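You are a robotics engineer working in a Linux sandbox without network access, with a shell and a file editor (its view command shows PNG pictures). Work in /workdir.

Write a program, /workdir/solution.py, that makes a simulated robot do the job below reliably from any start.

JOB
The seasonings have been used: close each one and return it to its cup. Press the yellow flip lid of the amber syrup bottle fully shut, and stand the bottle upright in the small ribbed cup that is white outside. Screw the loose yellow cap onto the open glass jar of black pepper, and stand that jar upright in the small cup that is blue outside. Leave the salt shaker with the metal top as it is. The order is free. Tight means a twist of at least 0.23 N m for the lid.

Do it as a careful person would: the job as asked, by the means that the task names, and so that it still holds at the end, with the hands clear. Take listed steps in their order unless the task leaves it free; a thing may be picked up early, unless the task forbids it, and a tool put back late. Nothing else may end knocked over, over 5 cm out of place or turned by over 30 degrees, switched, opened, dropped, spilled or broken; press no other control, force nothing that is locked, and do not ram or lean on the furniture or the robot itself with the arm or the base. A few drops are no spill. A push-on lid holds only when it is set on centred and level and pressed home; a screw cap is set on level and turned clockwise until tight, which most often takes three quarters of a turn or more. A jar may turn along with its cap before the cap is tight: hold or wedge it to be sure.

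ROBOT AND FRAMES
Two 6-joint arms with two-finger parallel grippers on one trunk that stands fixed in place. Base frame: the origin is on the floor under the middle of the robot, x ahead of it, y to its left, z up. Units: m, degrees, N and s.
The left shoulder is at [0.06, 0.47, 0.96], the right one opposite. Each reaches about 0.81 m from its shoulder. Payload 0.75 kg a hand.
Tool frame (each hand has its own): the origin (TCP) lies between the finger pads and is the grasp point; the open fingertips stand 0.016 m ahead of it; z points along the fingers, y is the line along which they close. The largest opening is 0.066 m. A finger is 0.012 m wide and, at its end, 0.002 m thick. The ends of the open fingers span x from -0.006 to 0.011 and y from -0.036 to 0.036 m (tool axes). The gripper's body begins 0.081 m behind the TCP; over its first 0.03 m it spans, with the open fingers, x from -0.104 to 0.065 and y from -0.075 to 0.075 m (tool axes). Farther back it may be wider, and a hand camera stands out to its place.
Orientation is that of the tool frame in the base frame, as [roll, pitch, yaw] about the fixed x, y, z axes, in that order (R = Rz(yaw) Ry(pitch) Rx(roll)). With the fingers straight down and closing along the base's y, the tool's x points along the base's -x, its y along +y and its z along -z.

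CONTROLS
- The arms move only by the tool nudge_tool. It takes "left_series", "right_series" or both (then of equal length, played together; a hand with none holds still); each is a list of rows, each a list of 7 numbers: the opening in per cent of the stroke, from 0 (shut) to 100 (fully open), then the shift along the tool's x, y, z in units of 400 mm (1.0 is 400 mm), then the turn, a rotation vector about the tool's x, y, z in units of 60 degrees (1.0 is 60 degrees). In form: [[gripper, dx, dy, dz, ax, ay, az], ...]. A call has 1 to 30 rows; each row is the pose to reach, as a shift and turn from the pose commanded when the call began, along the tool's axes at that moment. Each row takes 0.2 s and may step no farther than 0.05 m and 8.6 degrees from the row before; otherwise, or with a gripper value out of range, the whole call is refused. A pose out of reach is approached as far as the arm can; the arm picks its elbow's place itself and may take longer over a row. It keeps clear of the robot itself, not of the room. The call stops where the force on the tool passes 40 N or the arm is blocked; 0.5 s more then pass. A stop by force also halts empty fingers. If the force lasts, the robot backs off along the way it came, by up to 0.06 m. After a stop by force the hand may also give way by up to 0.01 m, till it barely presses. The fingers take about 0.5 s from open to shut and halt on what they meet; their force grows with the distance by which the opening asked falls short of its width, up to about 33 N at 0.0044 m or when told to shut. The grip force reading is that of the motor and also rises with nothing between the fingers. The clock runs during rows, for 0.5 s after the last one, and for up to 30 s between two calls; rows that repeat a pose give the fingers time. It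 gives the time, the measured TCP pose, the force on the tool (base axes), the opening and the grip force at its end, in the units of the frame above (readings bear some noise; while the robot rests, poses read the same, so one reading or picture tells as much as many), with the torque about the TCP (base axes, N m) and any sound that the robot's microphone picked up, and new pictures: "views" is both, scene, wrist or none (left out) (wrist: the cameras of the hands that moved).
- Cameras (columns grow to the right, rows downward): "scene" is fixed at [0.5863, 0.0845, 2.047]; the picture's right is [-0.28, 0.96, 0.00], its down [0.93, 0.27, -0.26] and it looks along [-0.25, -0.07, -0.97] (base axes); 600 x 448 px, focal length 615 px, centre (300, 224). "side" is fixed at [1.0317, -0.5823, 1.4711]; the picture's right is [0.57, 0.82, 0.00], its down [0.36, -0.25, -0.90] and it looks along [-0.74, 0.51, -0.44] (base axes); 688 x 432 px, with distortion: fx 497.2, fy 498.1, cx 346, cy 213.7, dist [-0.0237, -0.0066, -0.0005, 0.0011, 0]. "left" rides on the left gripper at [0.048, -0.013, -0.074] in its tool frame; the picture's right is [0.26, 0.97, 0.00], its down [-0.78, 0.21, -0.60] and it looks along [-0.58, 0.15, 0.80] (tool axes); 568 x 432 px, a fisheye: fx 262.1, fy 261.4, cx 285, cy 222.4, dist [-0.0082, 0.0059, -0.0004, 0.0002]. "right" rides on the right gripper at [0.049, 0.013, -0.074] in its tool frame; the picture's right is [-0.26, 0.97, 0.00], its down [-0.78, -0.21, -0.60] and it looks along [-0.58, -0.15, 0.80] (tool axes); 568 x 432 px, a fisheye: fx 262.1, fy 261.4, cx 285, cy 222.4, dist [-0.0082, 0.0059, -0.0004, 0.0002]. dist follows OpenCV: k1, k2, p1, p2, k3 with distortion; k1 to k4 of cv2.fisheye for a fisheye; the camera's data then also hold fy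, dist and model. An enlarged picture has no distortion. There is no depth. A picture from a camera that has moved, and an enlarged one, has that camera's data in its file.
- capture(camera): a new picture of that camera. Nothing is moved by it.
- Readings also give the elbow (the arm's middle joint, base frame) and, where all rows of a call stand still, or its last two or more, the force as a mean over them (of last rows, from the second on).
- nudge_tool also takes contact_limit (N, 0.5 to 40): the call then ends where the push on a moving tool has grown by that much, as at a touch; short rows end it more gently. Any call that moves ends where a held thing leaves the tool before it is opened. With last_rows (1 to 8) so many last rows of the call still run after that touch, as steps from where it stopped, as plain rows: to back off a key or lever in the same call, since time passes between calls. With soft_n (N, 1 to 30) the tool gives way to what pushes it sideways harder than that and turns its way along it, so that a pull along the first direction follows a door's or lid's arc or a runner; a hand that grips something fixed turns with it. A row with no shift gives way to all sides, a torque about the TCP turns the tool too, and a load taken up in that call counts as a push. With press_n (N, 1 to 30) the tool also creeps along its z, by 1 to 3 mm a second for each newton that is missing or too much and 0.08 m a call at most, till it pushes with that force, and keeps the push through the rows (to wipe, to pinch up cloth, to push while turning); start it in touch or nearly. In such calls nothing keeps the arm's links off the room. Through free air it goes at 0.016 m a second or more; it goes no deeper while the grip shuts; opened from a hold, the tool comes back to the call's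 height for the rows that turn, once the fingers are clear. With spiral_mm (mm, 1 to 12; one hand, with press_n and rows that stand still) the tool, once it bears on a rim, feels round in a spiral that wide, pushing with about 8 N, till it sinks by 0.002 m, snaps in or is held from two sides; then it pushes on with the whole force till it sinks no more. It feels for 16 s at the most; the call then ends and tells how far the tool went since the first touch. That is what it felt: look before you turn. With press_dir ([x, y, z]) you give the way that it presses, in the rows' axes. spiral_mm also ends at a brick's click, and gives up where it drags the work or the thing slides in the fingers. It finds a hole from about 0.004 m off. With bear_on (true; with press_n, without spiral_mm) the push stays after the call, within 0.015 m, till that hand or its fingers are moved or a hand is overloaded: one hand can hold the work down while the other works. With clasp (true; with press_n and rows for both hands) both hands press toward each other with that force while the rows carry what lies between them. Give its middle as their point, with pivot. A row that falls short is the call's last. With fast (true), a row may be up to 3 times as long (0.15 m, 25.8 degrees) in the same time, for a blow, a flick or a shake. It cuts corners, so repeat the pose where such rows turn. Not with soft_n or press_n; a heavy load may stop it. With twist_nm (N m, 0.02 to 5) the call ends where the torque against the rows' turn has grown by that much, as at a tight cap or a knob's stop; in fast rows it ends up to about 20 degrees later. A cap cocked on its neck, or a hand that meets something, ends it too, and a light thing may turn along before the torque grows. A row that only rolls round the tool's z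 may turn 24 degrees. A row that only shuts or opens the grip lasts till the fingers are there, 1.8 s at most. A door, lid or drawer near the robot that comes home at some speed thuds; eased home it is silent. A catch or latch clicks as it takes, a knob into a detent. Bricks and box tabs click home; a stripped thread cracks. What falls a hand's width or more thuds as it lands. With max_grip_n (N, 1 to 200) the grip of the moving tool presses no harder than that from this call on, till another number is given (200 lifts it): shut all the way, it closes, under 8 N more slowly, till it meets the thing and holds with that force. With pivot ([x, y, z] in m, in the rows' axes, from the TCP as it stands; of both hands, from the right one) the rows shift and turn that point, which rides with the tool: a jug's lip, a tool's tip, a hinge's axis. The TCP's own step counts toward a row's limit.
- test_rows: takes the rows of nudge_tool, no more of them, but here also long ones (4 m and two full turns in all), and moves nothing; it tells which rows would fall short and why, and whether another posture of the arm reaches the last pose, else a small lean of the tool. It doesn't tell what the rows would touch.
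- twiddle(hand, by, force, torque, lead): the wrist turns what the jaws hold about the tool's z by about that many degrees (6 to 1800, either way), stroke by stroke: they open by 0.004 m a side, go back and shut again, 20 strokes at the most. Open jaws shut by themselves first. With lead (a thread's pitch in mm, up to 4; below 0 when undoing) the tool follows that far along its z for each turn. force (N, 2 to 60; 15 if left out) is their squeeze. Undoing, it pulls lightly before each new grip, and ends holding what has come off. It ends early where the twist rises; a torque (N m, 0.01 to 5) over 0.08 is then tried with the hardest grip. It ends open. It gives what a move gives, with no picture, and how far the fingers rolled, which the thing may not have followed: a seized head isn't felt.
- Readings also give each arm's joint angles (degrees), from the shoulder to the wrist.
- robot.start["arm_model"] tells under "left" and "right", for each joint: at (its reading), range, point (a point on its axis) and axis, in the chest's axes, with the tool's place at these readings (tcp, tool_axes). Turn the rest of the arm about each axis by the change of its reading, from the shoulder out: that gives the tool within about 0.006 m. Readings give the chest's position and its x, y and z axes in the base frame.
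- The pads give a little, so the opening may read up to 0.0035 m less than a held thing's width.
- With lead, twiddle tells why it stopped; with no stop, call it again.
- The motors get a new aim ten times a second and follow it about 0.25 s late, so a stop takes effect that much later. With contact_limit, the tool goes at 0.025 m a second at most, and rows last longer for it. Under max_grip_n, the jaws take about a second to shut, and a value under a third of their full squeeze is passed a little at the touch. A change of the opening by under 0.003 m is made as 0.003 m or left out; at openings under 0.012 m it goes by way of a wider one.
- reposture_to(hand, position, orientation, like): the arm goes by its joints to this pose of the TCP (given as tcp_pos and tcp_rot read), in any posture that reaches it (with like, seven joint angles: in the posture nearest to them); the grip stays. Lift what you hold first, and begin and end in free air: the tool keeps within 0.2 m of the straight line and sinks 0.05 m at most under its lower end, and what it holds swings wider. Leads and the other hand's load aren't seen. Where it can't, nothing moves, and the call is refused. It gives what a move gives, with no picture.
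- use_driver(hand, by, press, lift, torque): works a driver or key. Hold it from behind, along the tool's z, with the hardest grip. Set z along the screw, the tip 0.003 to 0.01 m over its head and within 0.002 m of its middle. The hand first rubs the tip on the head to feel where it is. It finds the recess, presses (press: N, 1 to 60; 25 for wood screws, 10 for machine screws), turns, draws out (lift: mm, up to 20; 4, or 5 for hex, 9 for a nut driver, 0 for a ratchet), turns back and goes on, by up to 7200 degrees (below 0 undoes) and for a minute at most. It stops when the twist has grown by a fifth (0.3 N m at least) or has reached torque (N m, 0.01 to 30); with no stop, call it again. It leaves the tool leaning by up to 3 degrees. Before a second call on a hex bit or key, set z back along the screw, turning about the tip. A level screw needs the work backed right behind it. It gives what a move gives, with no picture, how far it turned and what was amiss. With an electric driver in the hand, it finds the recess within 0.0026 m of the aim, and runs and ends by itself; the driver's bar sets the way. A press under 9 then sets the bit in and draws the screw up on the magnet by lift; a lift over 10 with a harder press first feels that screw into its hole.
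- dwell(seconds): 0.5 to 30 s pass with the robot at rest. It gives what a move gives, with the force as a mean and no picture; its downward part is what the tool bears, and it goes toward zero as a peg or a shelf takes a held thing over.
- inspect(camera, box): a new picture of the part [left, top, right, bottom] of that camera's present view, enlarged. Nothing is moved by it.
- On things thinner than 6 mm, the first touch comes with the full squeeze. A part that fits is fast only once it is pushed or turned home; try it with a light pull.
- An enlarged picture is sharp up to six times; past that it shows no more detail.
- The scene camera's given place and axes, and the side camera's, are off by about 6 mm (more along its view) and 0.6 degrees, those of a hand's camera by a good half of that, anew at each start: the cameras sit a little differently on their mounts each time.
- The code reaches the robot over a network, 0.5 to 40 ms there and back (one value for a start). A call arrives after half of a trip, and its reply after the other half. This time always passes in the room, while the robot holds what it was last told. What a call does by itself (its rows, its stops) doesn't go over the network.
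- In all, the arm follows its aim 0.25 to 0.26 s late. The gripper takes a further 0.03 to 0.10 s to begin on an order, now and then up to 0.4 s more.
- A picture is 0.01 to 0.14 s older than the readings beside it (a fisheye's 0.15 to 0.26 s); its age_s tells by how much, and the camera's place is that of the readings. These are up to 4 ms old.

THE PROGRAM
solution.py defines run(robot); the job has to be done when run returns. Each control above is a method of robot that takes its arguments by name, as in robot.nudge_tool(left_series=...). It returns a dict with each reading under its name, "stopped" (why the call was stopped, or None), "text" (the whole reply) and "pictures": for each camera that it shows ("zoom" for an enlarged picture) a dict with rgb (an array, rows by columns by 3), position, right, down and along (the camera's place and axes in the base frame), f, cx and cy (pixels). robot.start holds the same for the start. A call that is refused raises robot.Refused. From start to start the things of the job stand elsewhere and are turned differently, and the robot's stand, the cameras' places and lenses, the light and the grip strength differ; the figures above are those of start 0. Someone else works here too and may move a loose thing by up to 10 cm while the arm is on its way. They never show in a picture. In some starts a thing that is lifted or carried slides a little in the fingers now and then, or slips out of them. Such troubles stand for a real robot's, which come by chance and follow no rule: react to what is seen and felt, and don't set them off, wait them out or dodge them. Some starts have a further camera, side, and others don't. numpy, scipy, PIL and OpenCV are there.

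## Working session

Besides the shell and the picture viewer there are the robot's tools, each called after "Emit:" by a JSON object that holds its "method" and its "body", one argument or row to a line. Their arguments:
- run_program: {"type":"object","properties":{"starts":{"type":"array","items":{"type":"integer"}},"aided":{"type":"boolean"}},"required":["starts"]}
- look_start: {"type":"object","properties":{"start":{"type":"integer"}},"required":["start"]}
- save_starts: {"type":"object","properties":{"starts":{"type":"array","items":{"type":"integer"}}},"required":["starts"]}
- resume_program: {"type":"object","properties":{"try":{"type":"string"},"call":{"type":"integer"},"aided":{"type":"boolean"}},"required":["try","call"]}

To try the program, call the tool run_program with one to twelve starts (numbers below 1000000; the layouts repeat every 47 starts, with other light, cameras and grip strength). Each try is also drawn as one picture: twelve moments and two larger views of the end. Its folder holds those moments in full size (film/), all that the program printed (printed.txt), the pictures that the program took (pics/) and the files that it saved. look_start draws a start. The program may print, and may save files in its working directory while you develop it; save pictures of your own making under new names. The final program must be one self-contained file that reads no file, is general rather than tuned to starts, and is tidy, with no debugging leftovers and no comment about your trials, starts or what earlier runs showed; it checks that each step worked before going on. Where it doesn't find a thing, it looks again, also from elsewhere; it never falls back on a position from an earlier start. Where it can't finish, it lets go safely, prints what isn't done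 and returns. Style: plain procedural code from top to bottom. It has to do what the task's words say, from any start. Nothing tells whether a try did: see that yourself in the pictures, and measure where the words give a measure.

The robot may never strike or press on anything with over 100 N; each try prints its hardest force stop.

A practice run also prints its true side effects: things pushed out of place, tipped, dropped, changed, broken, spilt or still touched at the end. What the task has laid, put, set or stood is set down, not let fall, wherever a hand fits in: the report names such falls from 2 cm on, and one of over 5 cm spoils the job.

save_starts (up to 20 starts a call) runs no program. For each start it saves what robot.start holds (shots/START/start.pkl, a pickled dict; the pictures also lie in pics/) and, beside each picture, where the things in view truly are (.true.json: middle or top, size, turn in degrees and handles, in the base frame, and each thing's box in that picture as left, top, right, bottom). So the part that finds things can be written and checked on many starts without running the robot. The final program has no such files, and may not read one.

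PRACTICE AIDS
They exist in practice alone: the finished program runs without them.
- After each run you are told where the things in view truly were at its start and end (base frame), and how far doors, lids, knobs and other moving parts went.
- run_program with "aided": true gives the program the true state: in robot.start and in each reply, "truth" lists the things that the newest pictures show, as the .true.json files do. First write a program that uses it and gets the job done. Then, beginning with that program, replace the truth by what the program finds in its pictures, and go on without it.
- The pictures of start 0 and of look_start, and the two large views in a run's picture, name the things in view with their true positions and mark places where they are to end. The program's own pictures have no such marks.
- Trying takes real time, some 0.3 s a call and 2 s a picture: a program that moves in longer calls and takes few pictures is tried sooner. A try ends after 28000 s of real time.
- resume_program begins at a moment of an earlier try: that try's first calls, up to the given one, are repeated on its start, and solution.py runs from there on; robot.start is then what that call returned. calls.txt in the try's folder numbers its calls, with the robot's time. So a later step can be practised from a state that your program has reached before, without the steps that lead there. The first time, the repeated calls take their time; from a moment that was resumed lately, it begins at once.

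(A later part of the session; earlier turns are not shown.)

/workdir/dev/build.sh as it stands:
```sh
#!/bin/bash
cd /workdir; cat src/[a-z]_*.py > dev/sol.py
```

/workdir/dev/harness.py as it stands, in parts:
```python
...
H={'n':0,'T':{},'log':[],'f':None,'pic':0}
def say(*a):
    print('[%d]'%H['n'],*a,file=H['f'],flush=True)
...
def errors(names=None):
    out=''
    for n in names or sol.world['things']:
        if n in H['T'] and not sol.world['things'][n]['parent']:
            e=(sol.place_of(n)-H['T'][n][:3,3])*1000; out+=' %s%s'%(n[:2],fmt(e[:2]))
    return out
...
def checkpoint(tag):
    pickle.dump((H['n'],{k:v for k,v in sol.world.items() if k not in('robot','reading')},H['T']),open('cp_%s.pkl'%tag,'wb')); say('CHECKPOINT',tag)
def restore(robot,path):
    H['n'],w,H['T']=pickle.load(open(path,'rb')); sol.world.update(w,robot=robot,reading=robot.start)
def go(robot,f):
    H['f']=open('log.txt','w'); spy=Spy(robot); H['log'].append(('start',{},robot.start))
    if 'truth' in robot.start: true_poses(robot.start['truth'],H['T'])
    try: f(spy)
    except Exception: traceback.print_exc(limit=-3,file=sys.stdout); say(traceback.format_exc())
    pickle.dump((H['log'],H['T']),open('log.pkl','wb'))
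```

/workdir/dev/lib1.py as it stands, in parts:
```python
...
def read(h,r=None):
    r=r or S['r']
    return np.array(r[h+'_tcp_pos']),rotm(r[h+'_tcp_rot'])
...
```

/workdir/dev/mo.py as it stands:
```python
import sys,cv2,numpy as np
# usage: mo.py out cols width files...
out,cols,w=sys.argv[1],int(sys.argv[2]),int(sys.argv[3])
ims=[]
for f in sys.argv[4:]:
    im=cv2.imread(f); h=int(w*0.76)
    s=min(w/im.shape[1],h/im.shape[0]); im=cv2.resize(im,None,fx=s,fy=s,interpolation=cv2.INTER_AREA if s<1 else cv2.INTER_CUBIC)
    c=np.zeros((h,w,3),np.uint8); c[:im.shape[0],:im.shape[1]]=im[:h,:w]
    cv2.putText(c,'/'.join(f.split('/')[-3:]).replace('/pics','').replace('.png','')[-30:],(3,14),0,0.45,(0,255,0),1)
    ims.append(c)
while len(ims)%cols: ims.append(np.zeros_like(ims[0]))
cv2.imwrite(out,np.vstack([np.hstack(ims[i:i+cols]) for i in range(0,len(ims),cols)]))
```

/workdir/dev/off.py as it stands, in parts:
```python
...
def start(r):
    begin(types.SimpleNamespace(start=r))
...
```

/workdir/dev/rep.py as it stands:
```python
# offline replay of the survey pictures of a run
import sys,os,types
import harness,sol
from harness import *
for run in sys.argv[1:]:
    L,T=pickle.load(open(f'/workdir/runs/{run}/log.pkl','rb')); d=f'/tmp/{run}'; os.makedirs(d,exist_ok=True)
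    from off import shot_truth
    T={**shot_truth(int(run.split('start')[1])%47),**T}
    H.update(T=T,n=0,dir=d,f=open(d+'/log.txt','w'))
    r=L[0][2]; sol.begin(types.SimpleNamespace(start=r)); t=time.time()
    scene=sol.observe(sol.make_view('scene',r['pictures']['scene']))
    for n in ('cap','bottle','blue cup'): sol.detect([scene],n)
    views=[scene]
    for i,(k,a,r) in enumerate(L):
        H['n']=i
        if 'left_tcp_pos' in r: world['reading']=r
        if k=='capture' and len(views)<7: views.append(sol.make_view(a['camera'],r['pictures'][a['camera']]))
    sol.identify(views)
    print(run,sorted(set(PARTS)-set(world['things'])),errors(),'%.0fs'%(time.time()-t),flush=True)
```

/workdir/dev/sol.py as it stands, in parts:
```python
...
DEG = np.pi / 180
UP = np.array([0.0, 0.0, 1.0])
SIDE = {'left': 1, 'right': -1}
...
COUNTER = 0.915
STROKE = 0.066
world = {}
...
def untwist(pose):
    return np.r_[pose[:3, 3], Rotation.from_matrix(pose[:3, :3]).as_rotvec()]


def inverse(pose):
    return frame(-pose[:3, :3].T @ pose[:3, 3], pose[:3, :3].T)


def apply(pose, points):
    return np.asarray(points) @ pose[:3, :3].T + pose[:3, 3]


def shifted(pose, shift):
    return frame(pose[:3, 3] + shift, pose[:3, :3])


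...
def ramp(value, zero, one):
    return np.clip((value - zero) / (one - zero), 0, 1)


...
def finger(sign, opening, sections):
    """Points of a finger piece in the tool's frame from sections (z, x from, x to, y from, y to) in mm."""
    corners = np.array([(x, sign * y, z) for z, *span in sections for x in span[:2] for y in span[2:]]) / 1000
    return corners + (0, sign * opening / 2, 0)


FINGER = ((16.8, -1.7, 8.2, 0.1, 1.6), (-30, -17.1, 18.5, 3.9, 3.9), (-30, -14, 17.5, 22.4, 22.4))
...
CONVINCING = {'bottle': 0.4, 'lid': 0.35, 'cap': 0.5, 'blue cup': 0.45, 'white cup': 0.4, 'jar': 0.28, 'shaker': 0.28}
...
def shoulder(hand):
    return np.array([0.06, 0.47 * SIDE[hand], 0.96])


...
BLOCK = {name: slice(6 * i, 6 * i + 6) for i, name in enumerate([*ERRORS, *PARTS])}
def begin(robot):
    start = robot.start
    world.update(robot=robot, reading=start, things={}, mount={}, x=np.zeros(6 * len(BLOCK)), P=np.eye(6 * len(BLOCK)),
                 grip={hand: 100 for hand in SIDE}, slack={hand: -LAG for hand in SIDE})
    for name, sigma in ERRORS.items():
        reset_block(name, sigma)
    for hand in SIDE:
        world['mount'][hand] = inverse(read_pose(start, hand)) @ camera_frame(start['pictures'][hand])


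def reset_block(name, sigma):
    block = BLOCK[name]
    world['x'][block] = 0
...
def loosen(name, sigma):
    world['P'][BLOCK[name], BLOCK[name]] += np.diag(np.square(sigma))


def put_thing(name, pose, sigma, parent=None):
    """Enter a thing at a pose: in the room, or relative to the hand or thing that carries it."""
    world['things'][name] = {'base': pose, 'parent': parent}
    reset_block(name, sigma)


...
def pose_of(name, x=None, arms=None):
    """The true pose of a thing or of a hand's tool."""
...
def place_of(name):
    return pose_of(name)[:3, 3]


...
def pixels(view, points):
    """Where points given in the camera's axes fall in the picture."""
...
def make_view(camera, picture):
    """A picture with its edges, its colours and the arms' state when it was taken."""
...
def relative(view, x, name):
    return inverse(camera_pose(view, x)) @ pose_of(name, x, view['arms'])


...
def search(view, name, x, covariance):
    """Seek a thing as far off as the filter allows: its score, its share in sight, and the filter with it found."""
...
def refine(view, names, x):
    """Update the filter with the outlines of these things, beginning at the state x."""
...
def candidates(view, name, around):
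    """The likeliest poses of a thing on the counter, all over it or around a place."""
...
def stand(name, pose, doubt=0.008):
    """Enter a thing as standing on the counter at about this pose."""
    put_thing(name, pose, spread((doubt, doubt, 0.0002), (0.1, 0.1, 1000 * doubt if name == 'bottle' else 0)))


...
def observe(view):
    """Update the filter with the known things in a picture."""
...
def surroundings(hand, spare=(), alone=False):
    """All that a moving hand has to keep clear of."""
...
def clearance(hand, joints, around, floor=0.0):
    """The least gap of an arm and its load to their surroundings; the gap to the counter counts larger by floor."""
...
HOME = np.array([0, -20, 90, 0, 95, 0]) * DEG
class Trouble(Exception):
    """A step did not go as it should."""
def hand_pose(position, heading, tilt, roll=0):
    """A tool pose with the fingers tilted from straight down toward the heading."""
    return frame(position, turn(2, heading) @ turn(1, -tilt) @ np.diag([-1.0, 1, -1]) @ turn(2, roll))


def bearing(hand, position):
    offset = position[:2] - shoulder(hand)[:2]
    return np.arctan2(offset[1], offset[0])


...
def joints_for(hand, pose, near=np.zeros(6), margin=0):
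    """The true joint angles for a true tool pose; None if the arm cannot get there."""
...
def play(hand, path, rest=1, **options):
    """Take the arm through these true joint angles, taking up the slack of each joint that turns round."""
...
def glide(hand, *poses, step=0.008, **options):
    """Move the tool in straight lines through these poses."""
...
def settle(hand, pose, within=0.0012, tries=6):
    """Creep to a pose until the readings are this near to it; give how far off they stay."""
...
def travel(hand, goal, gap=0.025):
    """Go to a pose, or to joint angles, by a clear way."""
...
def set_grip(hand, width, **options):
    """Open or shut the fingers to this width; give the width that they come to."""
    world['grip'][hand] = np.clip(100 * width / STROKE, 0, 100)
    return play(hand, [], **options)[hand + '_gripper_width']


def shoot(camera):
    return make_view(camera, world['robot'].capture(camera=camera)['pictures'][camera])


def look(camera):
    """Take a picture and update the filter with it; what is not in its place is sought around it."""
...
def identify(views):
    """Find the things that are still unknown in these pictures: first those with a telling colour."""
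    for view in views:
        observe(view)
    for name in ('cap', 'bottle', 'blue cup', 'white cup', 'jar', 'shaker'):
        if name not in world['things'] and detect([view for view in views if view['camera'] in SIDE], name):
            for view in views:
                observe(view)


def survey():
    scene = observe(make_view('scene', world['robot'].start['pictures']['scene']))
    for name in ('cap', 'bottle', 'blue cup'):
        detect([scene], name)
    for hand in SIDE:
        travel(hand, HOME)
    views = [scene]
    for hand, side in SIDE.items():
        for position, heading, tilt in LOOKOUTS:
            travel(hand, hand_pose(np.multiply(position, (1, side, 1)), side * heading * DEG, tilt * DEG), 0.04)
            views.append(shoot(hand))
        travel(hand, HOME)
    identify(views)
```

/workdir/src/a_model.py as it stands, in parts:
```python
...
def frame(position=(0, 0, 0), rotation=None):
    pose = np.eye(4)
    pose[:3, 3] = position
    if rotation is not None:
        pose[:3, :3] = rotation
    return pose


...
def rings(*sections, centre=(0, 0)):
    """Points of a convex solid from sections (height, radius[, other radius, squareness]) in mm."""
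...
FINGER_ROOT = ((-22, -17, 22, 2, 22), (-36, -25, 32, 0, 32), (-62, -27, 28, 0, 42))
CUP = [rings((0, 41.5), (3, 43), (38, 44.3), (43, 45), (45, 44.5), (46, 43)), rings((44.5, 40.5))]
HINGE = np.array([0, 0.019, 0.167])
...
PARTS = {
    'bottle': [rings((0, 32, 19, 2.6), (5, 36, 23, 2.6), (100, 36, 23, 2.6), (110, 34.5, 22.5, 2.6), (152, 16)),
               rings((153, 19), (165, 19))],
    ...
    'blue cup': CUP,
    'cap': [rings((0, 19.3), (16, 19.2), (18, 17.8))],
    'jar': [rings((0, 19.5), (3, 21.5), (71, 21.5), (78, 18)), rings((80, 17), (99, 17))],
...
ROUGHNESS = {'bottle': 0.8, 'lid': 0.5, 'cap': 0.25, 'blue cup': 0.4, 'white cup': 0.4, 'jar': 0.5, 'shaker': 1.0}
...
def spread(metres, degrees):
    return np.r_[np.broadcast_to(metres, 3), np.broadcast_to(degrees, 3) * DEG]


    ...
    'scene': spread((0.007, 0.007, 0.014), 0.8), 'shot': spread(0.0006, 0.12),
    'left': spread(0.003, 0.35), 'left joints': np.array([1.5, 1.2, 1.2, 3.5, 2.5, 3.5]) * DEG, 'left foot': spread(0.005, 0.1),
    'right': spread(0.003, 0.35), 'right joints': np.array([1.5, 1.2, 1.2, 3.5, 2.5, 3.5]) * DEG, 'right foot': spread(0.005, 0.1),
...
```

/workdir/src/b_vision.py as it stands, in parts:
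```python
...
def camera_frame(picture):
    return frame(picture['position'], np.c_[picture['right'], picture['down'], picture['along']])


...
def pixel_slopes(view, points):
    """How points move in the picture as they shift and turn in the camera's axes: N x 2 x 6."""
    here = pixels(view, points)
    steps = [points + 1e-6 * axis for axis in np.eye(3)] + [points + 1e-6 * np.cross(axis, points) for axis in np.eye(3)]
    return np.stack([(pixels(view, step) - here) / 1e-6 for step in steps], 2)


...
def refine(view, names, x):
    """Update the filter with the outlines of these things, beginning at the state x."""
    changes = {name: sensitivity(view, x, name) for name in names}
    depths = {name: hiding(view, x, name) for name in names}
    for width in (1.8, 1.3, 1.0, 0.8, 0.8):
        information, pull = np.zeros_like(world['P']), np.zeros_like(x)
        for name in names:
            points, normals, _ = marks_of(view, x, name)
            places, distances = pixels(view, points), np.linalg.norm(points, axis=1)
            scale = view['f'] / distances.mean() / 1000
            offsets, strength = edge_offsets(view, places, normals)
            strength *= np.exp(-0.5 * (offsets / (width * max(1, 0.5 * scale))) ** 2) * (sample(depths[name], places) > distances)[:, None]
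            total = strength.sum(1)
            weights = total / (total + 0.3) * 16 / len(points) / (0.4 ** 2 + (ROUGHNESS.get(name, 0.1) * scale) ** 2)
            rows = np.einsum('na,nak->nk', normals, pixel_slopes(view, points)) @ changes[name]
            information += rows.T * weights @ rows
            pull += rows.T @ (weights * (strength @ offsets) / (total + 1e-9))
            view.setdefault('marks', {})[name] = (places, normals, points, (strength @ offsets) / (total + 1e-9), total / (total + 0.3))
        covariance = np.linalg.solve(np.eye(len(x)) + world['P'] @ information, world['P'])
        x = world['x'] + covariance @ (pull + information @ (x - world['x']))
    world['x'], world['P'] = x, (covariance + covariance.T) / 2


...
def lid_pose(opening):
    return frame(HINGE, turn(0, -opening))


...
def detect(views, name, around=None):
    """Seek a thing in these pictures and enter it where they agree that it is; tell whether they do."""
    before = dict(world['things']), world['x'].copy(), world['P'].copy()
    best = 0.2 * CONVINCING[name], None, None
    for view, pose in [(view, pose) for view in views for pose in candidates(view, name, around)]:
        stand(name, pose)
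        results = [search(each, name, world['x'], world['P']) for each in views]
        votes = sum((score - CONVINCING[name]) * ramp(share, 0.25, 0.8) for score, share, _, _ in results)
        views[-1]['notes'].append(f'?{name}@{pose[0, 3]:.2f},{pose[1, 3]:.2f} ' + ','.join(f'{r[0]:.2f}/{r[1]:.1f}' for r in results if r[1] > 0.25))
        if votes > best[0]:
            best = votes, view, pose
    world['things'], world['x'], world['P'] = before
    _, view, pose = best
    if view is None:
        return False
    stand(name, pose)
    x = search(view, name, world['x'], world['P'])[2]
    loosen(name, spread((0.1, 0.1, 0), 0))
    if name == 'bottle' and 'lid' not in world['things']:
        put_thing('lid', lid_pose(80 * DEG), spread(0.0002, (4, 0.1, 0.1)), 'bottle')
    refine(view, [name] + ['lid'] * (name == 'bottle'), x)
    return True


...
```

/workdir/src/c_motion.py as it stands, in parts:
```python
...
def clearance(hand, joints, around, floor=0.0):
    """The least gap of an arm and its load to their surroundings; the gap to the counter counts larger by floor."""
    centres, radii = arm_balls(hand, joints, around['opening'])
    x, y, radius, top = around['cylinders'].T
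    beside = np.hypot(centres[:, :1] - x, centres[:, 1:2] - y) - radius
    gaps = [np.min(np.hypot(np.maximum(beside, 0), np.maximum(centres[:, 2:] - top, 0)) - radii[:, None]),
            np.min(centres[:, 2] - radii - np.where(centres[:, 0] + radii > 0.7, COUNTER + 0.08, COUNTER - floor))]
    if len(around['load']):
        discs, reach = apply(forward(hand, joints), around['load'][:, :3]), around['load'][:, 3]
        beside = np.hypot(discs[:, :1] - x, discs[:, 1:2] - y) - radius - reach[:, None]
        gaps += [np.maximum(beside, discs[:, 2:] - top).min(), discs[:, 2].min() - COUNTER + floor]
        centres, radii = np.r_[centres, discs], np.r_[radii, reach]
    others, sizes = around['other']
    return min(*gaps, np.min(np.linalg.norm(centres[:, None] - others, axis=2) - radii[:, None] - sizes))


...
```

```bash
cd /workdir; python - <<'EOF'
s=open('src/b_vision.py').read()
a=s.index("            weights = total / (total + 0.3)"); b=s.index("            view.setdefault('marks'")
s=s[:a]+'''            blur = np.hypot(0.4, ROUGHNESS.get(name, 0.1) * scale)
            weights = np.diag(total / (total + 0.3) * 24 / len(points) / (1.5 * blur) ** 2)
            angles = np.arctan2(normals[:, 1], normals[:, 0])
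            shared = blur * np.c_[0.8 * np.ones(len(points)), 0.5 * normals, 0.7 * np.cos(2 * angles), 0.7 * np.sin(2 * angles)]
            weighted = weights @ shared
            weights -= weighted @ np.linalg.solve(np.eye(5) + shared.T @ weighted, weighted.T)
            rows = np.einsum('na,nak->nk', normals, pixel_slopes(view, points)) @ changes[name]
            information += rows.T @ weights @ rows
            pull += rows.T @ weights @ ((strength @ offsets) / (total + 1e-9))
'''+s[b:]
open('src/b_vision.py','w').write(s)
s=open('src/a_model.py').read()
s=s.replace("spread(0.005, 0.1)","spread(0.007, 0.1)")
s=s.replace("CUP = [rings((0, 41.5), (3, 43), (38, 44.3), (43, 45), (45, 44.5), (46, 43)), rings((44.5, 40.5))]","CUP = [rings((0, 41.4), (3, 42.8), (38, 44), (43, 44.8), (45, 44.5), (46, 43)), rings((44.8, 40.8))]")
s=s.replace("(110, 34.5, 22.5, 2.6), (152, 16))","(109, 34, 22, 2.6), (152, 15.3))").replace("rings((0, 19.3), (16, 19.2), (18, 17.8))","rings((0, 19.2), (16, 19.1), (17.8, 17.9))")
open('src/a_model.py','w').write(s)
EOF
bash dev/build.sh; cd dev; python rep.py 008_start{0,3,6,12,16,31}; grep -v DETECT /tmp/008_start0/log.txt | cut -c1-300 | head -12;  grep DETECT /tmp/008_start0/log.txt | cut -c1-300 | head -3
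```

```text
008_start0 []  ca(7.6 -4.1) bo(15.4 -0.4) bl(21.8 -0.0) wh(14.8 -2.9) ja(15.7 5.1) sh(18.4 -2.6) 17s
008_start3 []  ca(17.9 5.1) bo(20.9 1.1) bl(13.3 6.0) wh(23.2 -7.9) ja(16.2 -0.1) sh(31.9 -27.7) 28s
008_start6 []  ca(-4.4 -11.6) bo(-11.0 -8.4) bl(-5.8 -10.7) wh(-4.6 -5.2) ja(-5.7 -9.5) sh(-5.5 -3.2) 33s
008_start12 []  ca(-71.2 33.9) bo(-35.4 14.2) bl(-26.2 14.5) wh(-12.2 10.6) ja(-35.1 8.8) sh(208.4 226.3) 20s
008_start16 []  ca(12.6 -3.2) bo(14.9 -12.9) bl(17.9 1.8) wh(26.5 -30.1) ja(19.6 -11.3) sh(38.8 -48.8) 18s
008_start31 []  ca(12.1 5.9) bo(-125.7 -46.0) bl(11.2 5.5) wh(-61.9 -34.4) ja(10.2 5.4) sh(-157.8 48.3) 20s
[0] LOOK 0 scene  | err  0.0s
[14] LOOK 0 scene lid 0.71/1.0 blue cup 0.92/1.0 cap 0.02/1.0 bottle 0.89/0.7 | err  ca(-2.2 2.5) bo(36.0 11.6) bl(15.0 7.9) 0.1s
[14] LOOK 4 left left 0.93/1.0 blue cup 0.85/1.0 cap 0.95/1.0 | err  ca(-3.0 3.7) bo(35.0 12.7) bl(13.4 8.8) 0.3s
[14] LOOK 6 left left 0.94/1.0 bottle 0.88/0.5 lid 0.80/0.4 blue cup 0.84/1.0 cap 0.94/1.0 | err  ca(-1.2 3.7) bo(20.3 6.6) bl(11.9 8.1) 0.1s
[14] LOOK 10 right right 0.87/1.0 | err  ca(-1.2 3.7) bo(20.3 6.6) bl(11.9 8.1) 0.1s
[14] LOOK 12 right right 0.84/1.0 bottle 0.75/0.9 lid 0.72/1.0 cap 0.52/0.4 | err  ca(-1.2 3.6) bo(17.7 6.0) bl(11.8 7.9) 0.2s
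[14] LOOK 0 scene lid 0.69/1.0 blue cup 0.92/1.0 cap 0.72/1.0 white cup 0.75/1.0 bottle 0.88/0.8 | err  ca(-0.4 2.3) bo(17.2 4.9) bl(12.9 6.7) wh(9.0 2.7) 0.1s
[14] LOOK 4 left left 0.96/1.0 blue cup 0.75/1.0 cap 0.88/1.0 | err  ca(0.9 0.8) bo(16.1 4.0) bl(15.0 4.6) wh(7.9 2.9) 0.1s
[14] LOOK 6 left left 0.94/1.0 bottle 0.84/0.4 lid 0.78/0.4 blue cup 0.56/1.0 cap 0.62/1.0 | err  ca(0.1 1.5) bo(15.5 4.4) bl(14.3 5.3) wh(7.6 3.4) 0.1s
[14] LOOK 10 right right 0.90/1.0 bottle 0.82/0.4 cap 0.91/0.8 white cup 0.62/0.7 | err  ca(2.1 -0.5) bo(13.5 2.2) bl(16.4 3.5) wh(10.9 0.1) 0.1s
[14] LOOK 12 right right 0.87/1.0 bottle 0.78/0.9 lid 0.65/1.0 cap 0.35/0.3 white cup 0.73/0.8 | err  ca(3.9 -2.0) bo(13.2 0.7) bl(18.3 1.9) wh(11.7 -1.5) 0.1s
[14] LOOK 0 scene blue cup 0.92/1.0 cap 0.88/1.0 jar 0.61/1.0 white cup 0.73/1.0 bottle 0.89/0.8 lid 0.68/1.0 | err  ca(5.2 -1.6) bo(14.3 1.2) bl(19.4 2.4) wh(12.7 -1.1) ja(13.8 6.1) 0.2s
[0] DETECT cap True ?cap@0.51,0.23 0.98/1.0 ?cap@0.47,-0.08 0.75/1.0  ca(-3.1 5.4) 0.5s
[0] DETECT bottle True ?bottle@0.49,-0.04 0.79/1.0  bo(35.3 9.1) 2.1s
[0] DETECT blue cup True ?blue cup@0.48,0.35 0.92/1.0  bl(17.0 8.0) 0.8s
```

```bash
cd /workdir/dev; cat > t8.py <<'EOF'
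from off import *
import sol
L,T=pickle.load(open('/workdir/runs/008_start0/log.pkl','rb')); r=L[0][2]; start(r)
v=observe(make_view('scene',r['pictures']['scene']))
for n in ('cap','bottle'):
    p=candidates(v,n,None)[0]; print(n,(p[:3,3]-T[n][:3,3])*1000)
    stand(n,p); sc,sh,x,P=search(v,n,world['x'],world['P']); print(sc,x[BLOCK['scene']]*1000,x[BLOCK[n]]*1000)
    loosen(n,spread((0.1,0.1,0),0)); refine(v,[n],x); x=world['x']; print(x[BLOCK['scene']]*1000,x[BLOCK[n]]*1000,np.sqrt(np.diag(world['P']))[BLOCK['scene']]*1000)
    print('px',[pixels(v,relative(v,x,k)[:3,3]) for k in world['things']])
EOF
python t8.py
```

```text
cap [11.11 -0.67  0.  ]
0.9753724733988444 [0. 0. 0. 0. 0. 0.] [0. 0. 0. 0. 0. 0.]
[ 1.87  2.02 -5.17 -3.54  7.19  5.07] [-14.23   6.04  -0.     0.1    0.11   0.  ] [ 6.85  6.84 13.65 13.62 12.58 13.53]
px [array([391.49, 360.58])]
bottle [13.  8.  0.]
0.7882817791354272 [ 1.87  2.02 -5.17 -3.54  7.19  5.07] [0. 0. 0. 0. 0. 0.]
[ 1.81  2.19 -4.79 -2.28  7.75  4.69] [-22.17  25.82   0.    -0.03  -0.02  -5.85] [ 6.8   6.82 13.45 13.18 11.93 13.45]
px [array([391.46, 360.3 ]), array([244.53, 295.73])]
```

```bash
cd /workdir; python - <<'EOF'
s=open('src/b_vision.py').read()
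s=s.replace("""    return frame(picture['position'], np.c_[picture['right'], picture['down'], picture['along']])""","""    axes = np.c_[picture['right'], picture['down'], picture['along']]
    return frame(picture['position'], Rotation.from_matrix(axes).as_matrix())""")
open('src/b_vision.py','w').write(s)
EOF
bash dev/build.sh; cd dev; python t8.py; python -c "
import pickle,numpy as np
p=pickle.load(open('/workdir/shots/0/start.pkl','rb'))['pictures']['scene']; print(p['right'],p['down'],p['along'])"
```

```text
cap [11.11 -0.67  0.  ]
0.9753724733988444 [0. 0. 0. 0. 0. 0.] [0. 0. 0. 0. 0. 0.]
[-0.01 -0.6  -8.88 -0.56 -0.89  0.31] [ 0.93  2.25 -0.    0.03  0.02  0.  ] [ 6.98  6.98 13.14 13.49 13.77 13.95]
px [array([392.62, 371.76])]
bottle [11. -4.  0.]
0.7742943917551348 [-0.01 -0.6  -8.88 -0.56 -0.89  0.31] [0. 0. 0. 0. 0. 0.]
[ 0.03 -0.47 -8.22  8.26 -5.12  1.98] [-8.43  2.94  0.   -0.05 -0.16 47.03] [ 6.97  6.95 12.21  8.39  8.66 13.57]
px [array([392.63, 371.79]), array([243.4 , 314.32])]
[-0.2822  0.9594  0.    ] [ 0.9264  0.2725 -0.2598] [-0.2492 -0.0733 -0.9657]
```

```bash
cd /workdir/dev; python rep.py 008_start{0,3,6} > /tmp/o1 & python rep.py 008_start{12,16,31} > /tmp/o2; wait; cat /tmp/o1 /tmp/o2; for s in 6 12; do grep DETECT /tmp/008_start$s/log.txt | cut -c1-500; done; python t6.py | cut -c1-250
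```

```text
008_start0 []  ca(3.7 3.6) bo(4.5 0.9) bl(3.0 3.6) wh(4.7 0.1) ja(3.8 2.6) sh(5.9 -0.9) 26s
008_start3 []  ca(1.3 -2.3) bo(0.9 -3.5) bl(2.2 -0.3) wh(-1.4 -4.4) ja(-0.2 -1.8) sh(2.2 -7.4) 49s
008_start6 []  ca(-7.5 0.6) bo(-4.5 0.5) bl(-8.3 -0.6) wh(2.2 2.6) ja(-5.4 -0.7) sh(4.3 3.6) 37s
008_start12 []  ca(-4.3 1.7) bo(-2.5 -0.3) bl(-3.8 0.8) wh(-2.4 -1.1) ja(5.7 -1.8) sh(69.7 522.5) 29s
008_start16 []  ca(-1.1 -0.3) bo(-0.1 0.5) bl(-2.1 -0.0) wh(-0.3 -0.7) ja(-0.5 -0.5) sh(0.3 -1.7) 29s
008_start31 []  ca(-4.7 7.4) bo(0.5 4.3) bl(-6.2 7.7) wh(-0.3 3.2) ja(-3.7 5.9) sh(2.2 1.5) 33s
[0] DETECT cap False ?cap@0.53,0.07 0.40/1.0  0.5s
[0] DETECT bottle False ?bottle@0.52,0.07 0.29/1.0 ?bottle@0.76,-0.18 0.32/1.0  3.1s
[0] DETECT blue cup False   1.2s
[14] DETECT cap True ?cap@0.50,0.22 0.96/1.0,0.97/1.0 ?cap@0.49,0.23 0.97/1.0,0.97/1.0 ?cap@0.74,-0.04 0.55/1.0,0.65/0.5 ?cap@0.76,0.23 0.13/0.3,0.72/0.5  ca(8.6 -3.9) 2.6s
[14] DETECT bottle True ?bottle@0.30,0.55 0.46/0.6 ?bottle@0.30,0.58 0.49/0.6 ?bottle@0.54,0.06 0.78/1.0,0.89/0.4 ?bottle@0.59,0.02 0.54/1.0,0.80/0.5 ?bottle@0.29,-0.50 0.45/0.4 ?bottle@0.30,-0.53 0.51/0.4 ?bottle@0.52,0.06 0.46/1.0,0.82/0.5 ?bottle@0.28,0.03 0.05/0.8,0.45/0.5  bo(6.0 -6.4) 10.1s
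[14] DETECT blue cup True ?blue cup@0.38,0.28 0.85/1.0,0.91/1.0 ?blue cup@0.38,0.28 0.84/1.0,0.91/1.0  bl(-4.8 -3.8) 3.2s
[14] DETECT white cup True ?white cup@0.46,0.15 0.27/0.7,0.21/1.0,0.28/0.3 ?white cup@0.76,0.53 0.23/0.7,0.27/0.3 ?white cup@0.65,0.08 0.31/0.6,0.23/0.8 ?white cup@0.65,-0.13 0.28/0.5,0.27/0.9 ?white cup@0.65,-0.23 0.29/0.6,0.28/0.4 ?white cup@0.63,-0.46 0.24/0.6,0.22/0.9 ?white cup@0.54,-0.19 0.63/0.9 ?white cup@0.65,-0.16 0.30/0.5,0.28/0.8  wh(2.3 2.5) 3.6s
[14] DETECT jar True ?jar@0.44,0.15 0.59/0.8,0.50/1.0,0.37/0.3 ?jar@0.44,0.27 0.26/0.8,0.07/0.6 ?jar@0.44,0.16 0.57/0.8,0.50/1.0 ?jar@0.75,0.15 0.22/0.4,0.37/1.0,0.17/1.0 ?jar@0.31,-0.14 0.22/1.0,0.57/0.4,0.20/0.4 ?jar@0.76,-0.33 0.32/1.0 ?jar@0.73,-0.64 0.37/0.8 ?jar@0.76,-0.15 0.30/1.0,0.23/0.5,0.35/1.0  ja(-1.2 -2.2) 3.3s
[14] DETECT shaker True ?shaker@0.44,0.27 0.34/0.5,0.11/0.7 ?shaker@0.42,0.19 0.47/0.8,0.51/0.5 ?shaker@0.48,0.11 0.24/0.8 ?shaker@0.73,0.17 0.12/0.5,0.19/1.0,0.16/0.9 ?shaker@0.51,-0.35 0.54/1.0,0.69/1.0 ?shaker@0.41,0.13 0.27/0.4,0.47/0.4,0.48/0.4 ?shaker@0.51,-0.35 0.55/1.0,0.70/1.0 ?shaker@0.62,-0.47 0.06/0.8,0.23/1.0  sh(8.9 9.0) 3.2s
[0] DETECT cap True ?cap@0.54,0.24 0.95/1.0 ?cap@0.47,0.03 0.71/1.0  ca(-7.9 -3.3) 0.6s
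[0] DETECT bottle True ?bottle@0.51,0.03 0.68/1.0  bo(-8.2 -1.1) 2.6s
[0] DETECT blue cup True ?blue cup@0.46,0.23 0.65/1.0  bl(-11.5 4.8) 1.5s
[14] DETECT white cup True ?white cup@0.70,0.15 0.36/0.7,0.35/1.0,0.42/0.3 ?white cup@0.70,0.22 0.25/1.0,0.23/0.5,0.31/0.3 ?white cup@0.70,0.12 0.34/0.5,0.34/1.0,0.40/0.5 ?white cup@0.69,0.02 0.37/0.6,0.29/1.0 ?white cup@0.50,-0.25 0.63/0.8,0.72/1.0 ?white cup@0.47,-0.27 0.64/0.8,0.71/1.0 ?white cup@0.49,-0.25 0.61/0.8,0.70/1.0 ?white cup@0.70,0.11 0.36/0.4,0.34/1.0,0.41/0.6  wh(-0.3 0.6) 4.7s
[14] DETECT jar True ?jar@0.63,0.18 0.56/0.6,0.61/1.0 ?jar@0.70,0.14 0.34/0.7,0.20/1.0,0.21/0.5 ?jar@0.63,0.18 0.55/0.6,0.58/1.0 ?jar@0.59,0.18 0.55/0.4,0.58/0.9 ?jar@0.70,-0.22 0.16/1.0 ?jar@0.68,-0.47 0.14/1.0 ?jar@0.74,-0.18 0.12/0.9,0.16/1.0,0.43/0.8 ?jar@0.68,-0.18 0.14/0.5,0.11/1.0,0.28/0.7  ja(12.0 -3.6) 4.5s
[14] DETECT shaker True ?shaker@0.60,0.20 0.59/0.5,0.42/0.6 ?shaker@0.74,0.16 0.24/0.8,0.20/0.7,0.27/0.6 ?shaker@0.58,0.19 0.60/0.5,0.44/0.7 ?shaker@0.58,0.14 0.21/1.0 ?shaker@0.55,-0.34 0.38/1.0,0.39/1.0 ?shaker@0.48,-0.32 0.16/1.0,0.30/0.8 ?shaker@0.55,-0.34 0.38/1.0,0.40/0.9 ?shaker@0.76,-0.14 0.20/0.5,0.23/1.0,0.37/1.0  sh(69.2 522.1) 4.2s
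006_start0 169 0 L [-0.46 -0.06  0.17  1.49  0.08  0.14] R [-0.14  0.15 -0.27  1.14 -2.11  5.85] foot [ 1.3  -0.87  0.25] [-8.89 -4.56 -1.48] scene [ 3.31 -1.62  3.39] [0.4  0.01 0.1 ]
006_start5 165 0 L [-1.27  0.11 -0.52  3.08 -2.41  1.59] R [-1.76 -0.68 -0.12  5.94  0.96 -1.6 ] foot [-9.23  0.32 -1.91] [ 2.3  -5.71 -2.35] scene [ 0.61  3.03 -2.51] [0.14 0.47 0.59]
006_start37 scene ['lid 0.77/1.0', 'blue cup 0.40/1.0', 'cap 0.95/1.0', 'jar 0.49/1.0', 'white cup 0.61/1.0', 'shaker 0.53/1.0', 'bottle 0.85/0.7']
006_start37 161 1 L [-0.5   0.04 -0.01  1.37 -0.86 -2.02] R [-0.93 -0.36  0.2   2.69  1.96 -1.79] foot [-2.61 -1.1   1.27] [ 5.4  -2.94 -2.26] scene [  6.92  -5.87 -16.17] [0.35 0.49 0.36]
```

```bash
cd /workdir; python - <<'EOF'
s=open('src/b_vision.py').read()
s=s.replace("votes = sum((score - CONVINCING[name]) * ramp(share, 0.25, 0.8) for","votes = sum((score - CONVINCING[name] - 0.05) * ramp(share, 0.45, 0.85) for")
s=s.replace("best = 0.2 * CONVINCING[name], None, None","best = 0.06, None, None")
open('src/b_vision.py','w').write(s)
s=open('src/d_task.py').read()
s=s.replace("('cap', 'bottle', 'blue cup', 'white cup'","('bottle', 'cap', 'blue cup', 'white cup'")
s=s.replace("""    scene = observe(make_view('scene', world['robot'].start['pictures']['scene']))
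    for name in ('cap', 'bottle', 'blue cup'):
        detect([scene], name)
    for hand in SIDE:
        travel(hand, HOME)
""","""    for hand in SIDE:
        travel(hand, HOME)
    scene = observe(shoot('scene'))
    for name in ('bottle', 'cap', 'blue cup'):
        detect([scene], name)
""")
open('src/d_task.py','w').write(s)
EOF
cat > src/e_lid.py <<'EOF'


# ---------------------------------------------------------------- the flip lid

def lid_opening():
    return -untwist(inverse(pose_of('bottle')) @ pose_of('lid'))[3]


def lid_stroke(rotation):
    """Poses in which the shut fingers push the lid down, and how far the fingertip has to stand off it."""
    edges = finger(1, 0, FINGER)
    edges = np.vstack([np.linspace(edges[i], edges[j], 24) for i, j in ((1, 9), (3, 11), (0, 4), (2, 6))])
    edges = np.r_[edges, edges * (1, -1, 1)] @ rotation.T
    tip = rotation @ (0.006, 0, 0.0168)
    poses, worst = [], 0
    for opening in np.linspace(lid_opening() + 12 * DEG, 0, 13):
        lid = pose_of('bottle') @ lid_pose(opening)
        position = apply(lid, (0, -0.027, 0.0095)) - tip
        x, y, z = apply(inverse(lid), edges + position).T
        off = np.max(0.0095 - z[np.hypot(x, y + 0.0195) < 0.021])
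        poses.append(frame(position + off * lid[:3, 2], rotation))
        worst = max(worst, off)
    return poses, worst


def room(hand, poses, around, margin=4 * DEG):
    """The least clearance over these poses of a hand; None if it does not reach them all in one posture."""
    path = [np.zeros(6)]
    for pose in poses:
        path.append(joints_for(hand, pose, path[-1], margin))
        if path[-1] is None or abs(path[-1][4]) < 12 * DEG or abs(path[-1][3]) > 100 * DEG:
            return None
    return min(clearance(hand, joints, around) for joints in path[1:])


def plan_lid():
    """The hand and its rotation that suit best for shutting the lid."""
    options = []
    for hand in SIDE:
        around = dict(surroundings(hand, ('bottle', 'lid'), alone=True), opening=0)
        for tilt in range(10, 81, 10):
            for swing in range(-60, 61, 20):
                rotation = hand_pose(UP, bearing(hand, place_of('bottle')) + swing * DEG, tilt * DEG)[:3, :3]
                poses, off = lid_stroke(rotation)
                gap = room(hand, [shifted(poses[0], 0.035 * UP), *poses[::4], shifted(poses[-1], -0.04 * UP)], around)
                if gap is not None and gap > 0.004:
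                    distance = np.linalg.norm(poses[-1][:3, 3] - shoulder(hand))
                    options.append((off / 0.01 + tilt / 60 + abs(swing) / 60 + distance / 0.1, hand, rotation))
    if not options:
        raise Trouble('neither hand reaches the lid')
    return min(options, key=lambda option: option[0])[1:]
EOF
cat > solution.py <<'EOF'
import sys
sys.path.insert(0,'/workdir/dev')
def run(robot):
    import harness, exp
    harness.go(robot,exp.f)
EOF
cat > dev/exp.py <<'EOF'
import harness,sol
from harness import *
from sol import *
def f(robot):
    begin(robot); survey(); checkpoint('survey')
    hand,R=plan_lid(); say(hand,R[:,2])
    poses,off=lid_stroke(R); say('off',off)
    above=shifted(poses[0],0.035*UP)
    travel(hand,above,0.015); look(hand)
    set_grip(hand,0)
    poses,off=lid_stroke(R); above=shifted(poses[0],0.02*UP)
    settle(hand,above,0.003); look(hand); checkpoint('above')
    poses,off=lid_stroke(R)
    glide(hand,poses[0]); say('miss',settle(hand,poses[0],0.002))
    for k in (4,8,11):
        glide(hand,*poses[k-3:k+1],step=0.004); say('goal',poses[k][:3,3]*1000); robot.capture(camera=hand)
    checkpoint('down')
    d=(pose_of(hand)[:3,:3].T@-UP).tolist()
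    for n in (6,12,20):
        play(hand,[],rest=8,press_n=n,press_dir=d); robot.capture(camera=hand)
    glide(hand,shifted(poses[-1],0.04*UP)); set_grip(hand,STROKE)
    put_thing('lid',lid_pose(0),spread(0.0002,(5,0.1,0.1)),'bottle'); loosen('bottle',spread((0.003,0.003,0),(0,0,3)))
    look(hand); say('lid',lid_opening()/DEG)
    checkpoint('lid')
EOF
bash dev/build.sh; cd dev; python -c "import exp"
```

```text
(no output)
```

Emit:
{"method": "run_program", "body": {
  "starts": [0,31],
  "aided": true
}}

```text
start 0: the program ran to its end; ended at 40 s after 19 calls; force stops 0; side effects: none; picture: runs/009_start0/film.png
truly, at the start (base frame, m): cane syrup bottle flip lid middle [0.46, -0.044, 1.102], turned to 80.0 degrees (shut 0.0, open 150.0); cane syrup bottle middle [0.477, -0.052, 0.998], turned 65.0 degrees; fat dish top [0.543, -0.241, 0.923], turned -4.0 degrees; spice jar middle [0.496, 0.088, 0.965], turned -179.0 degrees; ramekin top [0.46, 0.344, 0.923], turned -90.0 degrees; ramekin middle [0.46, 0.344, 0.938], turned -90.0 degrees; salt shaker middle [0.5, -0.356, 0.959], turned -90.0 degrees; lid middle [0.5, 0.234, 0.924], turned -90.0 degrees; drippings dish middle [0.543, -0.241, 0.938], turned -4.0 degrees
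truly, at the end (base frame, m): cane syrup bottle flip lid middle [0.46, -0.044, 1.102], turned to 80.0 degrees (shut 0.0, open 150.0); cane syrup bottle middle [0.477, -0.052, 0.998], turned 65.0 degrees; fat dish top [0.543, -0.241, 0.923], turned -4.0 degrees; spice jar middle [0.496, 0.088, 0.965], turned -179.0 degrees; ramekin top [0.46, 0.344, 0.923], turned -90.0 degrees; salt shaker middle [0.5, -0.356, 0.959], turned -90.0 degrees; ramekin middle [0.46, 0.344, 0.938], turned -90.0 degrees; lid middle [0.5, 0.234, 0.924], turned -90.0 degrees; drippings dish middle [0.543, -0.241, 0.938], turned -4.0 degrees
truly, parts that move: cane syrup bottle flip lid turns from 0 (shut) to 150 (open) degrees: 80 at the start, 80 to 80 on the way, 80 at the end
Traceback (most recent call last):
  File "/workdir/dev/harness.py", line 54, in go
    try: f(spy)
         ~^^^^^
  File "/workdir/dev/exp.py", line 6, in f
    hand,R=plan_lid(); say(hand,R[:,2])
           ~~~~~~~~^^
  File "/workdir/dev/sol.py", line 957, in plan_lid
    raise Trouble('neither hand reaches the lid')
sol.Trouble: neither hand reaches the lid

start 31: the program ran to its end; ended at 42 s after 19 calls; force stops 0; side effects: none; picture: runs/009_start31/film.png
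truly, at the start (base frame, m): cane syrup bottle flip lid middle [0.54, 0.002, 1.102], turned to 80.0 degrees (shut 0.0, open 150.0); cane syrup bottle middle [0.521, 0.003, 0.998], turned -92.0 degrees; fat dish top [0.415, -0.102, 0.923], turned 111.0 degrees; spice jar middle [0.31, 0.277, 0.965], turned -163.0 degrees; ramekin top [0.41, 0.496, 0.923], turned -90.0 degrees; lid middle [0.45, 0.386, 0.924], turned -90.0 degrees; salt shaker middle [0.45, -0.204, 0.959], turned -90.0 degrees; ramekin middle [0.41, 0.496, 0.938], turned -90.0 degrees; drippings dish middle [0.415, -0.102, 0.938], turned 111.0 degrees
truly, at the end (base frame, m): cane syrup bottle flip lid middle [0.54, 0.002, 1.102], turned to 80.0 degrees (shut 0.0, open 150.0); cane syrup bottle middle [0.521, 0.003, 0.998], turned -92.0 degrees; fat dish top [0.415, -0.102, 0.923], turned 111.0 degrees; spice jar middle [0.31, 0.277, 0.965], turned -163.0 degrees; ramekin top [0.41, 0.496, 0.923], turned -90.0 degrees; ramekin middle [0.41, 0.496, 0.938], turned -90.0 degrees; lid middle [0.45, 0.386, 0.924], turned -90.0 degrees; salt shaker middle [0.45, -0.204, 0.959], turned -90.0 degrees; drippings dish middle [0.415, -0.102, 0.938], turned 111.0 degrees
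truly, parts that move: cane syrup bottle flip lid turns from 0 (shut) to 150 (open) degrees: 80 at the start, 80 to 80 on the way, 80 at the end
Traceback (most recent call last):
  File "/workdir/dev/harness.py", line 54, in go
    try: f(spy)
         ~^^^^^
  File "/workdir/dev/exp.py", line 6, in f
    hand,R=plan_lid(); say(hand,R[:,2])
           ~~~~~~~~^^
  File "/workdir/dev/sol.py", line 957, in plan_lid
    raise Trouble('neither hand reaches the lid')
sol.Trouble: neither hand reaches the lid
```

```bash
cd /workdir/dev; wc -l ../src/*; cat >> harness.py <<'EOF'
def offline(run,tag):
    """Load a checkpoint with the reading that went with it."""
    import types
    L,T=pickle.load(open(f'/workdir/runs/{run}/log.pkl','rb'))
    H['f']=sys.stdout; H['n'],w,H['T']=pickle.load(open(f'/workdir/runs/{run}/cp_{tag}.pkl','rb'))
    off=H['n']-(len(L)-1) if False else 0
    sol.world.update(w); return L
EOF
python - <<'EOF'
s=open('/workdir/dev/harness.py').read()
s=s.replace("if k not in('robot','reading')},H['T'])","if k!='robot'},H['T'])")
s=s.replace("    off=H['n']-(len(L)-1) if False else 0\n","")
open('/workdir/dev/harness.py','w').write(s)
EOF
cat > t9.py <<'EOF'
from harness import *
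L=offline('009_start0','survey'); world['reading']=[r for k,a,r in L if 'left_tcp_pos' in r][-1]
print(errors(),lid_opening()/DEG)
hand='right'; around=dict(surroundings(hand,('bottle','lid'),alone=True),opening=0)
for tilt in (30,50,70):
    R=hand_pose(UP,bearing(hand,place_of('bottle')),tilt*DEG)[:3,:3]; poses,off=lid_stroke(R)
    print(tilt,off,[ (lambda q: None if q is None else q/DEG)(joints_for(hand,p)) for p in (poses[0],poses[-1])],room(hand,poses,around))
EOF
python t9.py; grep -v -e LOOK -e DETECT ../runs/009_start0/log.txt | head -20
```

```text
  260 ../src/a_model.py
  389 ../src/b_vision.py
  227 ../src/c_motion.py
   31 ../src/d_task.py
   51 ../src/e_lid.py
  958 total
 bo(5.3 1.2) ca(5.2 3.3) bl(4.9 4.1) wh(5.5 0.3) ja(5.2 2.6) sh(4.1 0.5) 78.49278235948935
30 0.006500873153999989 [array([48.6, 32. , 35.9, -1.8, 82.2,  3.6]), array([43.8, 35.1, 33.8,  0.6, 81.2, -0.8])] 0.0029999999999998916
50 0.00502642018769677 [array([48.9, 13.7, 74.1, -4.6, 42.4,  6.2]), array([43.7, 16.4, 73.2,  1.4, 40.5, -1.6])] 0.0029999999999998916
70 0.003537653334674087 [array([ 49.2,   7.3,  95.3, -28.5,   8.6,  29.9]), array([ 43.7,  10.2,  94.3,  11.3,   5.6, -11.5])] None
[1] nudge l 5  (343.7 470.1 1176.6) F (2 -1 -6) Mz 0.08 w66.0  
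[2] nudge r 5  (344.7 -469.9 1178.5) F (-0 -1 -6) Mz 0.08 w66.0  
[4] nudge l 12  (369.6 359.6 1192.9) F (-10 6 -11) Mz -0.07 w66.0  
[6] nudge l 16  (358.3 200.4 1191.6) F (-9 9 -10) Mz -0.03 w66.0  
[8] nudge l 15  (341.4 98.7 1188.6) F (-5 9 -8) Mz -0.05 w66.0  
[10] nudge l 24  (374.3 419.6 1184.0) F (13 -4 12) Mz 0.09 w66.0  
[11] nudge l 6  (345.9 471.6 1173.5) F (12 -2 12) Mz 0.07 w66.0  
[12] nudge r 12  (369.4 -360.3 1187.7) F (-9 -4 -12) Mz 0.06 w66.0  
[14] nudge r 11  (359.5 -198.1 1192.0) F (-8 -8 -11) Mz -0.03 w66.0  
[16] nudge r 15  (339.9 -97.9 1191.3) F (-10 -19 -18) Mz 0.15 w66.0  
[18] nudge r 24  (375.5 -418.8 1186.0) F (11 3 11) Mz -0.1 w66.0  
[19] nudge r 6  (345.3 -470.9 1173.6) F (9 2 7) Mz -0.1 w66.0  
[19] CHECKPOINT survey
[19] Traceback (most recent call last):
  File "/workdir/dev/harness.py", line 54, in go
    try: f(spy)
         ~^^^^^
  File "/workdir/dev/exp.py", line 6, in f
    hand,R=plan_lid(); say(hand,R[:,2])
           ~~~~~~~~^^
```

```bash
cd /workdir; python - <<'EOF'
s=open('src/c_motion.py').read()
s=s.replace("""            np.min(centres[:, 2] - radii - np.where(centres[:, 0] + radii > 0.7, COUNTER + 0.08, COUNTER - floor))]""",
"""            np.min(centres[:, 2] - radii - COUNTER - np.interp(centres[:, 0] + radii, (0.15, 0.22, 0.7, 0.74), (-0.08, -floor, -floor, 0.08)))]""")
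open('src/c_motion.py','w').write(s)
s=open('dev/exp.py').read()
s=s.replace("    begin(robot); survey(); checkpoint('survey')\n","    import os; st=os.getcwd().split('start')[1].split('_')[0]; restore(robot,f'/workdir/runs/009_start{st}/cp_survey.pkl')\n")
open('dev/exp.py','w').write(s)
EOF
bash dev/build.sh; tail -3 runs/009_start0/calls.txt | cut -c1-200
```

```text
17 33.1 s capture
18 38.5 s nudge_tool
19 40.2 s nudge_tool
```

Emit:
{"method": "resume_program", "body": {
  "try": "009_start0",
  "call": 19,
  "aided": true
}}

```text
start 0: the program ran to its end; ended at 69 s after 24 calls; force stops 0; side effects: none; picture: runs/010_start0/film.png
truly, at the start (base frame, m): cane syrup bottle flip lid middle [0.46, -0.044, 1.102], turned to 80.0 degrees (shut 0.0, open 150.0); cane syrup bottle middle [0.477, -0.052, 0.998], turned 65.0 degrees; fat dish top [0.543, -0.241, 0.923], turned -4.0 degrees; spice jar middle [0.496, 0.088, 0.965], turned -179.0 degrees; ramekin top [0.46, 0.344, 0.923], turned -90.0 degrees; ramekin middle [0.46, 0.344, 0.938], turned -90.0 degrees; salt shaker middle [0.5, -0.356, 0.959], turned -90.0 degrees; lid middle [0.5, 0.234, 0.924], turned -90.0 degrees; drippings dish middle [0.543, -0.241, 0.938], turned -4.0 degrees
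truly, at the end (base frame, m): cane syrup bottle flip lid middle [0.477, -0.052, 1.086], turned to -0.0 degrees (shut 0.0, open 150.0); cane syrup bottle middle [0.477, -0.052, 0.998], turned 65.0 degrees; fat dish top [0.543, -0.241, 0.923], turned -4.0 degrees; spice jar middle [0.496, 0.088, 0.965], turned -179.0 degrees; ramekin top [0.46, 0.344, 0.923], turned -90.0 degrees; drippings dish middle [0.543, -0.241, 0.938], turned -4.0 degrees; ramekin middle [0.46, 0.344, 0.938], turned -90.0 degrees; salt shaker middle [0.5, -0.356, 0.959], turned -90.0 degrees; lid middle [0.5, 0.234, 0.924], turned -90.0 degrees; sealed bacon pack middle [0.897, -0.058, 0.981]
truly, parts that move: cane syrup bottle flip lid turns from 0 (shut) to 150 (open) degrees: 80 at the start, -0 to 80 on the way, -0 at the end
```

```bash
cd /workdir; cut -c1-260 runs/010_start0/log.txt; ls runs/010_start0/pics/*.png; python dev/mo.py dev/a.png 3 568 $(ls runs/010_start0/pics/*right.png | tail -9)
```

```text
[19] right [ 0.5  0.5 -0.8]
[19] off 0.005776850321922036
[20] nudge r 25  (451.6 -41.0 1158.7) F (-14 -17 -13) Mz 0.03 w66.0  
[21] LOOK 21 right right 0.83/1.0 bottle 0.90/0.5 lid 0.77/1.0 blue cup 0.83/1.0 cap 0.96/1.0 jar 0.64/1.0 | err  bo(5.6 1.1) ca(5.5 3.3) bl(5.1 4.0) wh(5.9 0.1) ja(5.4 2.6) sh(4.5 0.3) 0.2s
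[22] nudge r 2  (452.7 -40.9 1159.7) F (-10 -14 -10) Mz 0.06 w0.0  
[23] nudge r 3  (449.3 -38.1 1137.6) F (18 19 12) Mz -0.03 w0.0  
[24] nudge r 3  (446.0 -40.4 1142.0) F (4 5 -3) Mz -0.03 w0.0  
[25] nudge r 2  (447.1 -41.8 1146.9) F (13 16 8) Mz -0.06 w0.0  
[26] LOOK 26 right right 0.87/1.0 bottle 0.89/0.6 lid 0.72/1.0 blue cup 0.78/1.0 cap 0.93/1.0 jar 0.62/1.0 | err  bo(5.6 1.0) ca(5.5 3.2) bl(5.1 3.9) wh(5.9 0.1) ja(5.4 2.5) sh(4.5 0.2) 0.2s
[26] CHECKPOINT above
[27] nudge r 4  (448.1 -42.3 1127.5) F (17 18 10) Mz 0.03 w0.0  
[28] nudge r 2  (447.1 -41.3 1126.7) F (3 4 7) Mz 0.01 w0.0  
[28] miss 0.00130853217433198
[29] nudge r 8  (464.2 -49.3 1128.7) F (-15 -14 -11) Mz -0.05 w0.0  
[29] goal [ 464.6  -49.3 1127.5]
[31] nudge r 6  (477.1 -54.0 1120.5) F (0 1 6) Mz -0.1 w0.0  
[31] goal [ 477.1  -55.3 1121.8]
[33] nudge r 5  (482.9 -58.5 1110.2) F (2 3 7) Mz -0.03 w0.0  heard: click
[33] goal [ 484.   -58.5 1113. ]
[34] CHECKPOINT down
[35] nudge r 9 {'press_n': 6, 'press_dir': [0.64, -0.0, 0.77]} (485.5 -58.6 1107.9) F (10 10 15) Mz -0.01 w0.0  
[37] nudge r 9 {'press_n': 12, 'press_dir': [0.64, -0.0, 0.77]} (484.6 -59.5 1107.7) F (9 10 21) Mz -0.04 w0.0  
[39] nudge r 9 {'press_n': 20, 'press_dir': [0.64, -0.0, 0.77]} (484.7 -60.4 1107.4) F (11 10 30) Mz 0.03 w0.0  
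[41] nudge r 7  (487.3 -59.4 1108.7) F (-17 -16 -11) Mz -0.04 w0.0  
[42] nudge r 2  (487.1 -59.3 1107.8) F (-18 -16 -12) Mz -0.05 w66.0  
[43] LOOK 43 right right 0.83/1.0 bottle 0.87/0.6 lid 0.67/0.9 blue cup 0.66/0.3 cap 0.97/1.0 jar 0.61/1.0 | err  bo(4.2 0.4) ca(5.4 3.3) bl(5.0 4.0) wh(5.8 0.1) ja(5.4 2.6) sh(4.5 0.3) 0.2s
[43] lid -2.090101355074098
[43] CHECKPOINT lid
runs/010_start0/pics/028_right.png
runs/010_start0/pics/033_right.png
runs/010_start0/pics/038_right.png
runs/010_start0/pics/040_right.png
runs/010_start0/pics/043_right.png
runs/010_start0/pics/045_right.png
runs/010_start0/pics/047_right.png
runs/010_start0/pics/050_right.png
runs/010_start0/pics/053_right.png
```

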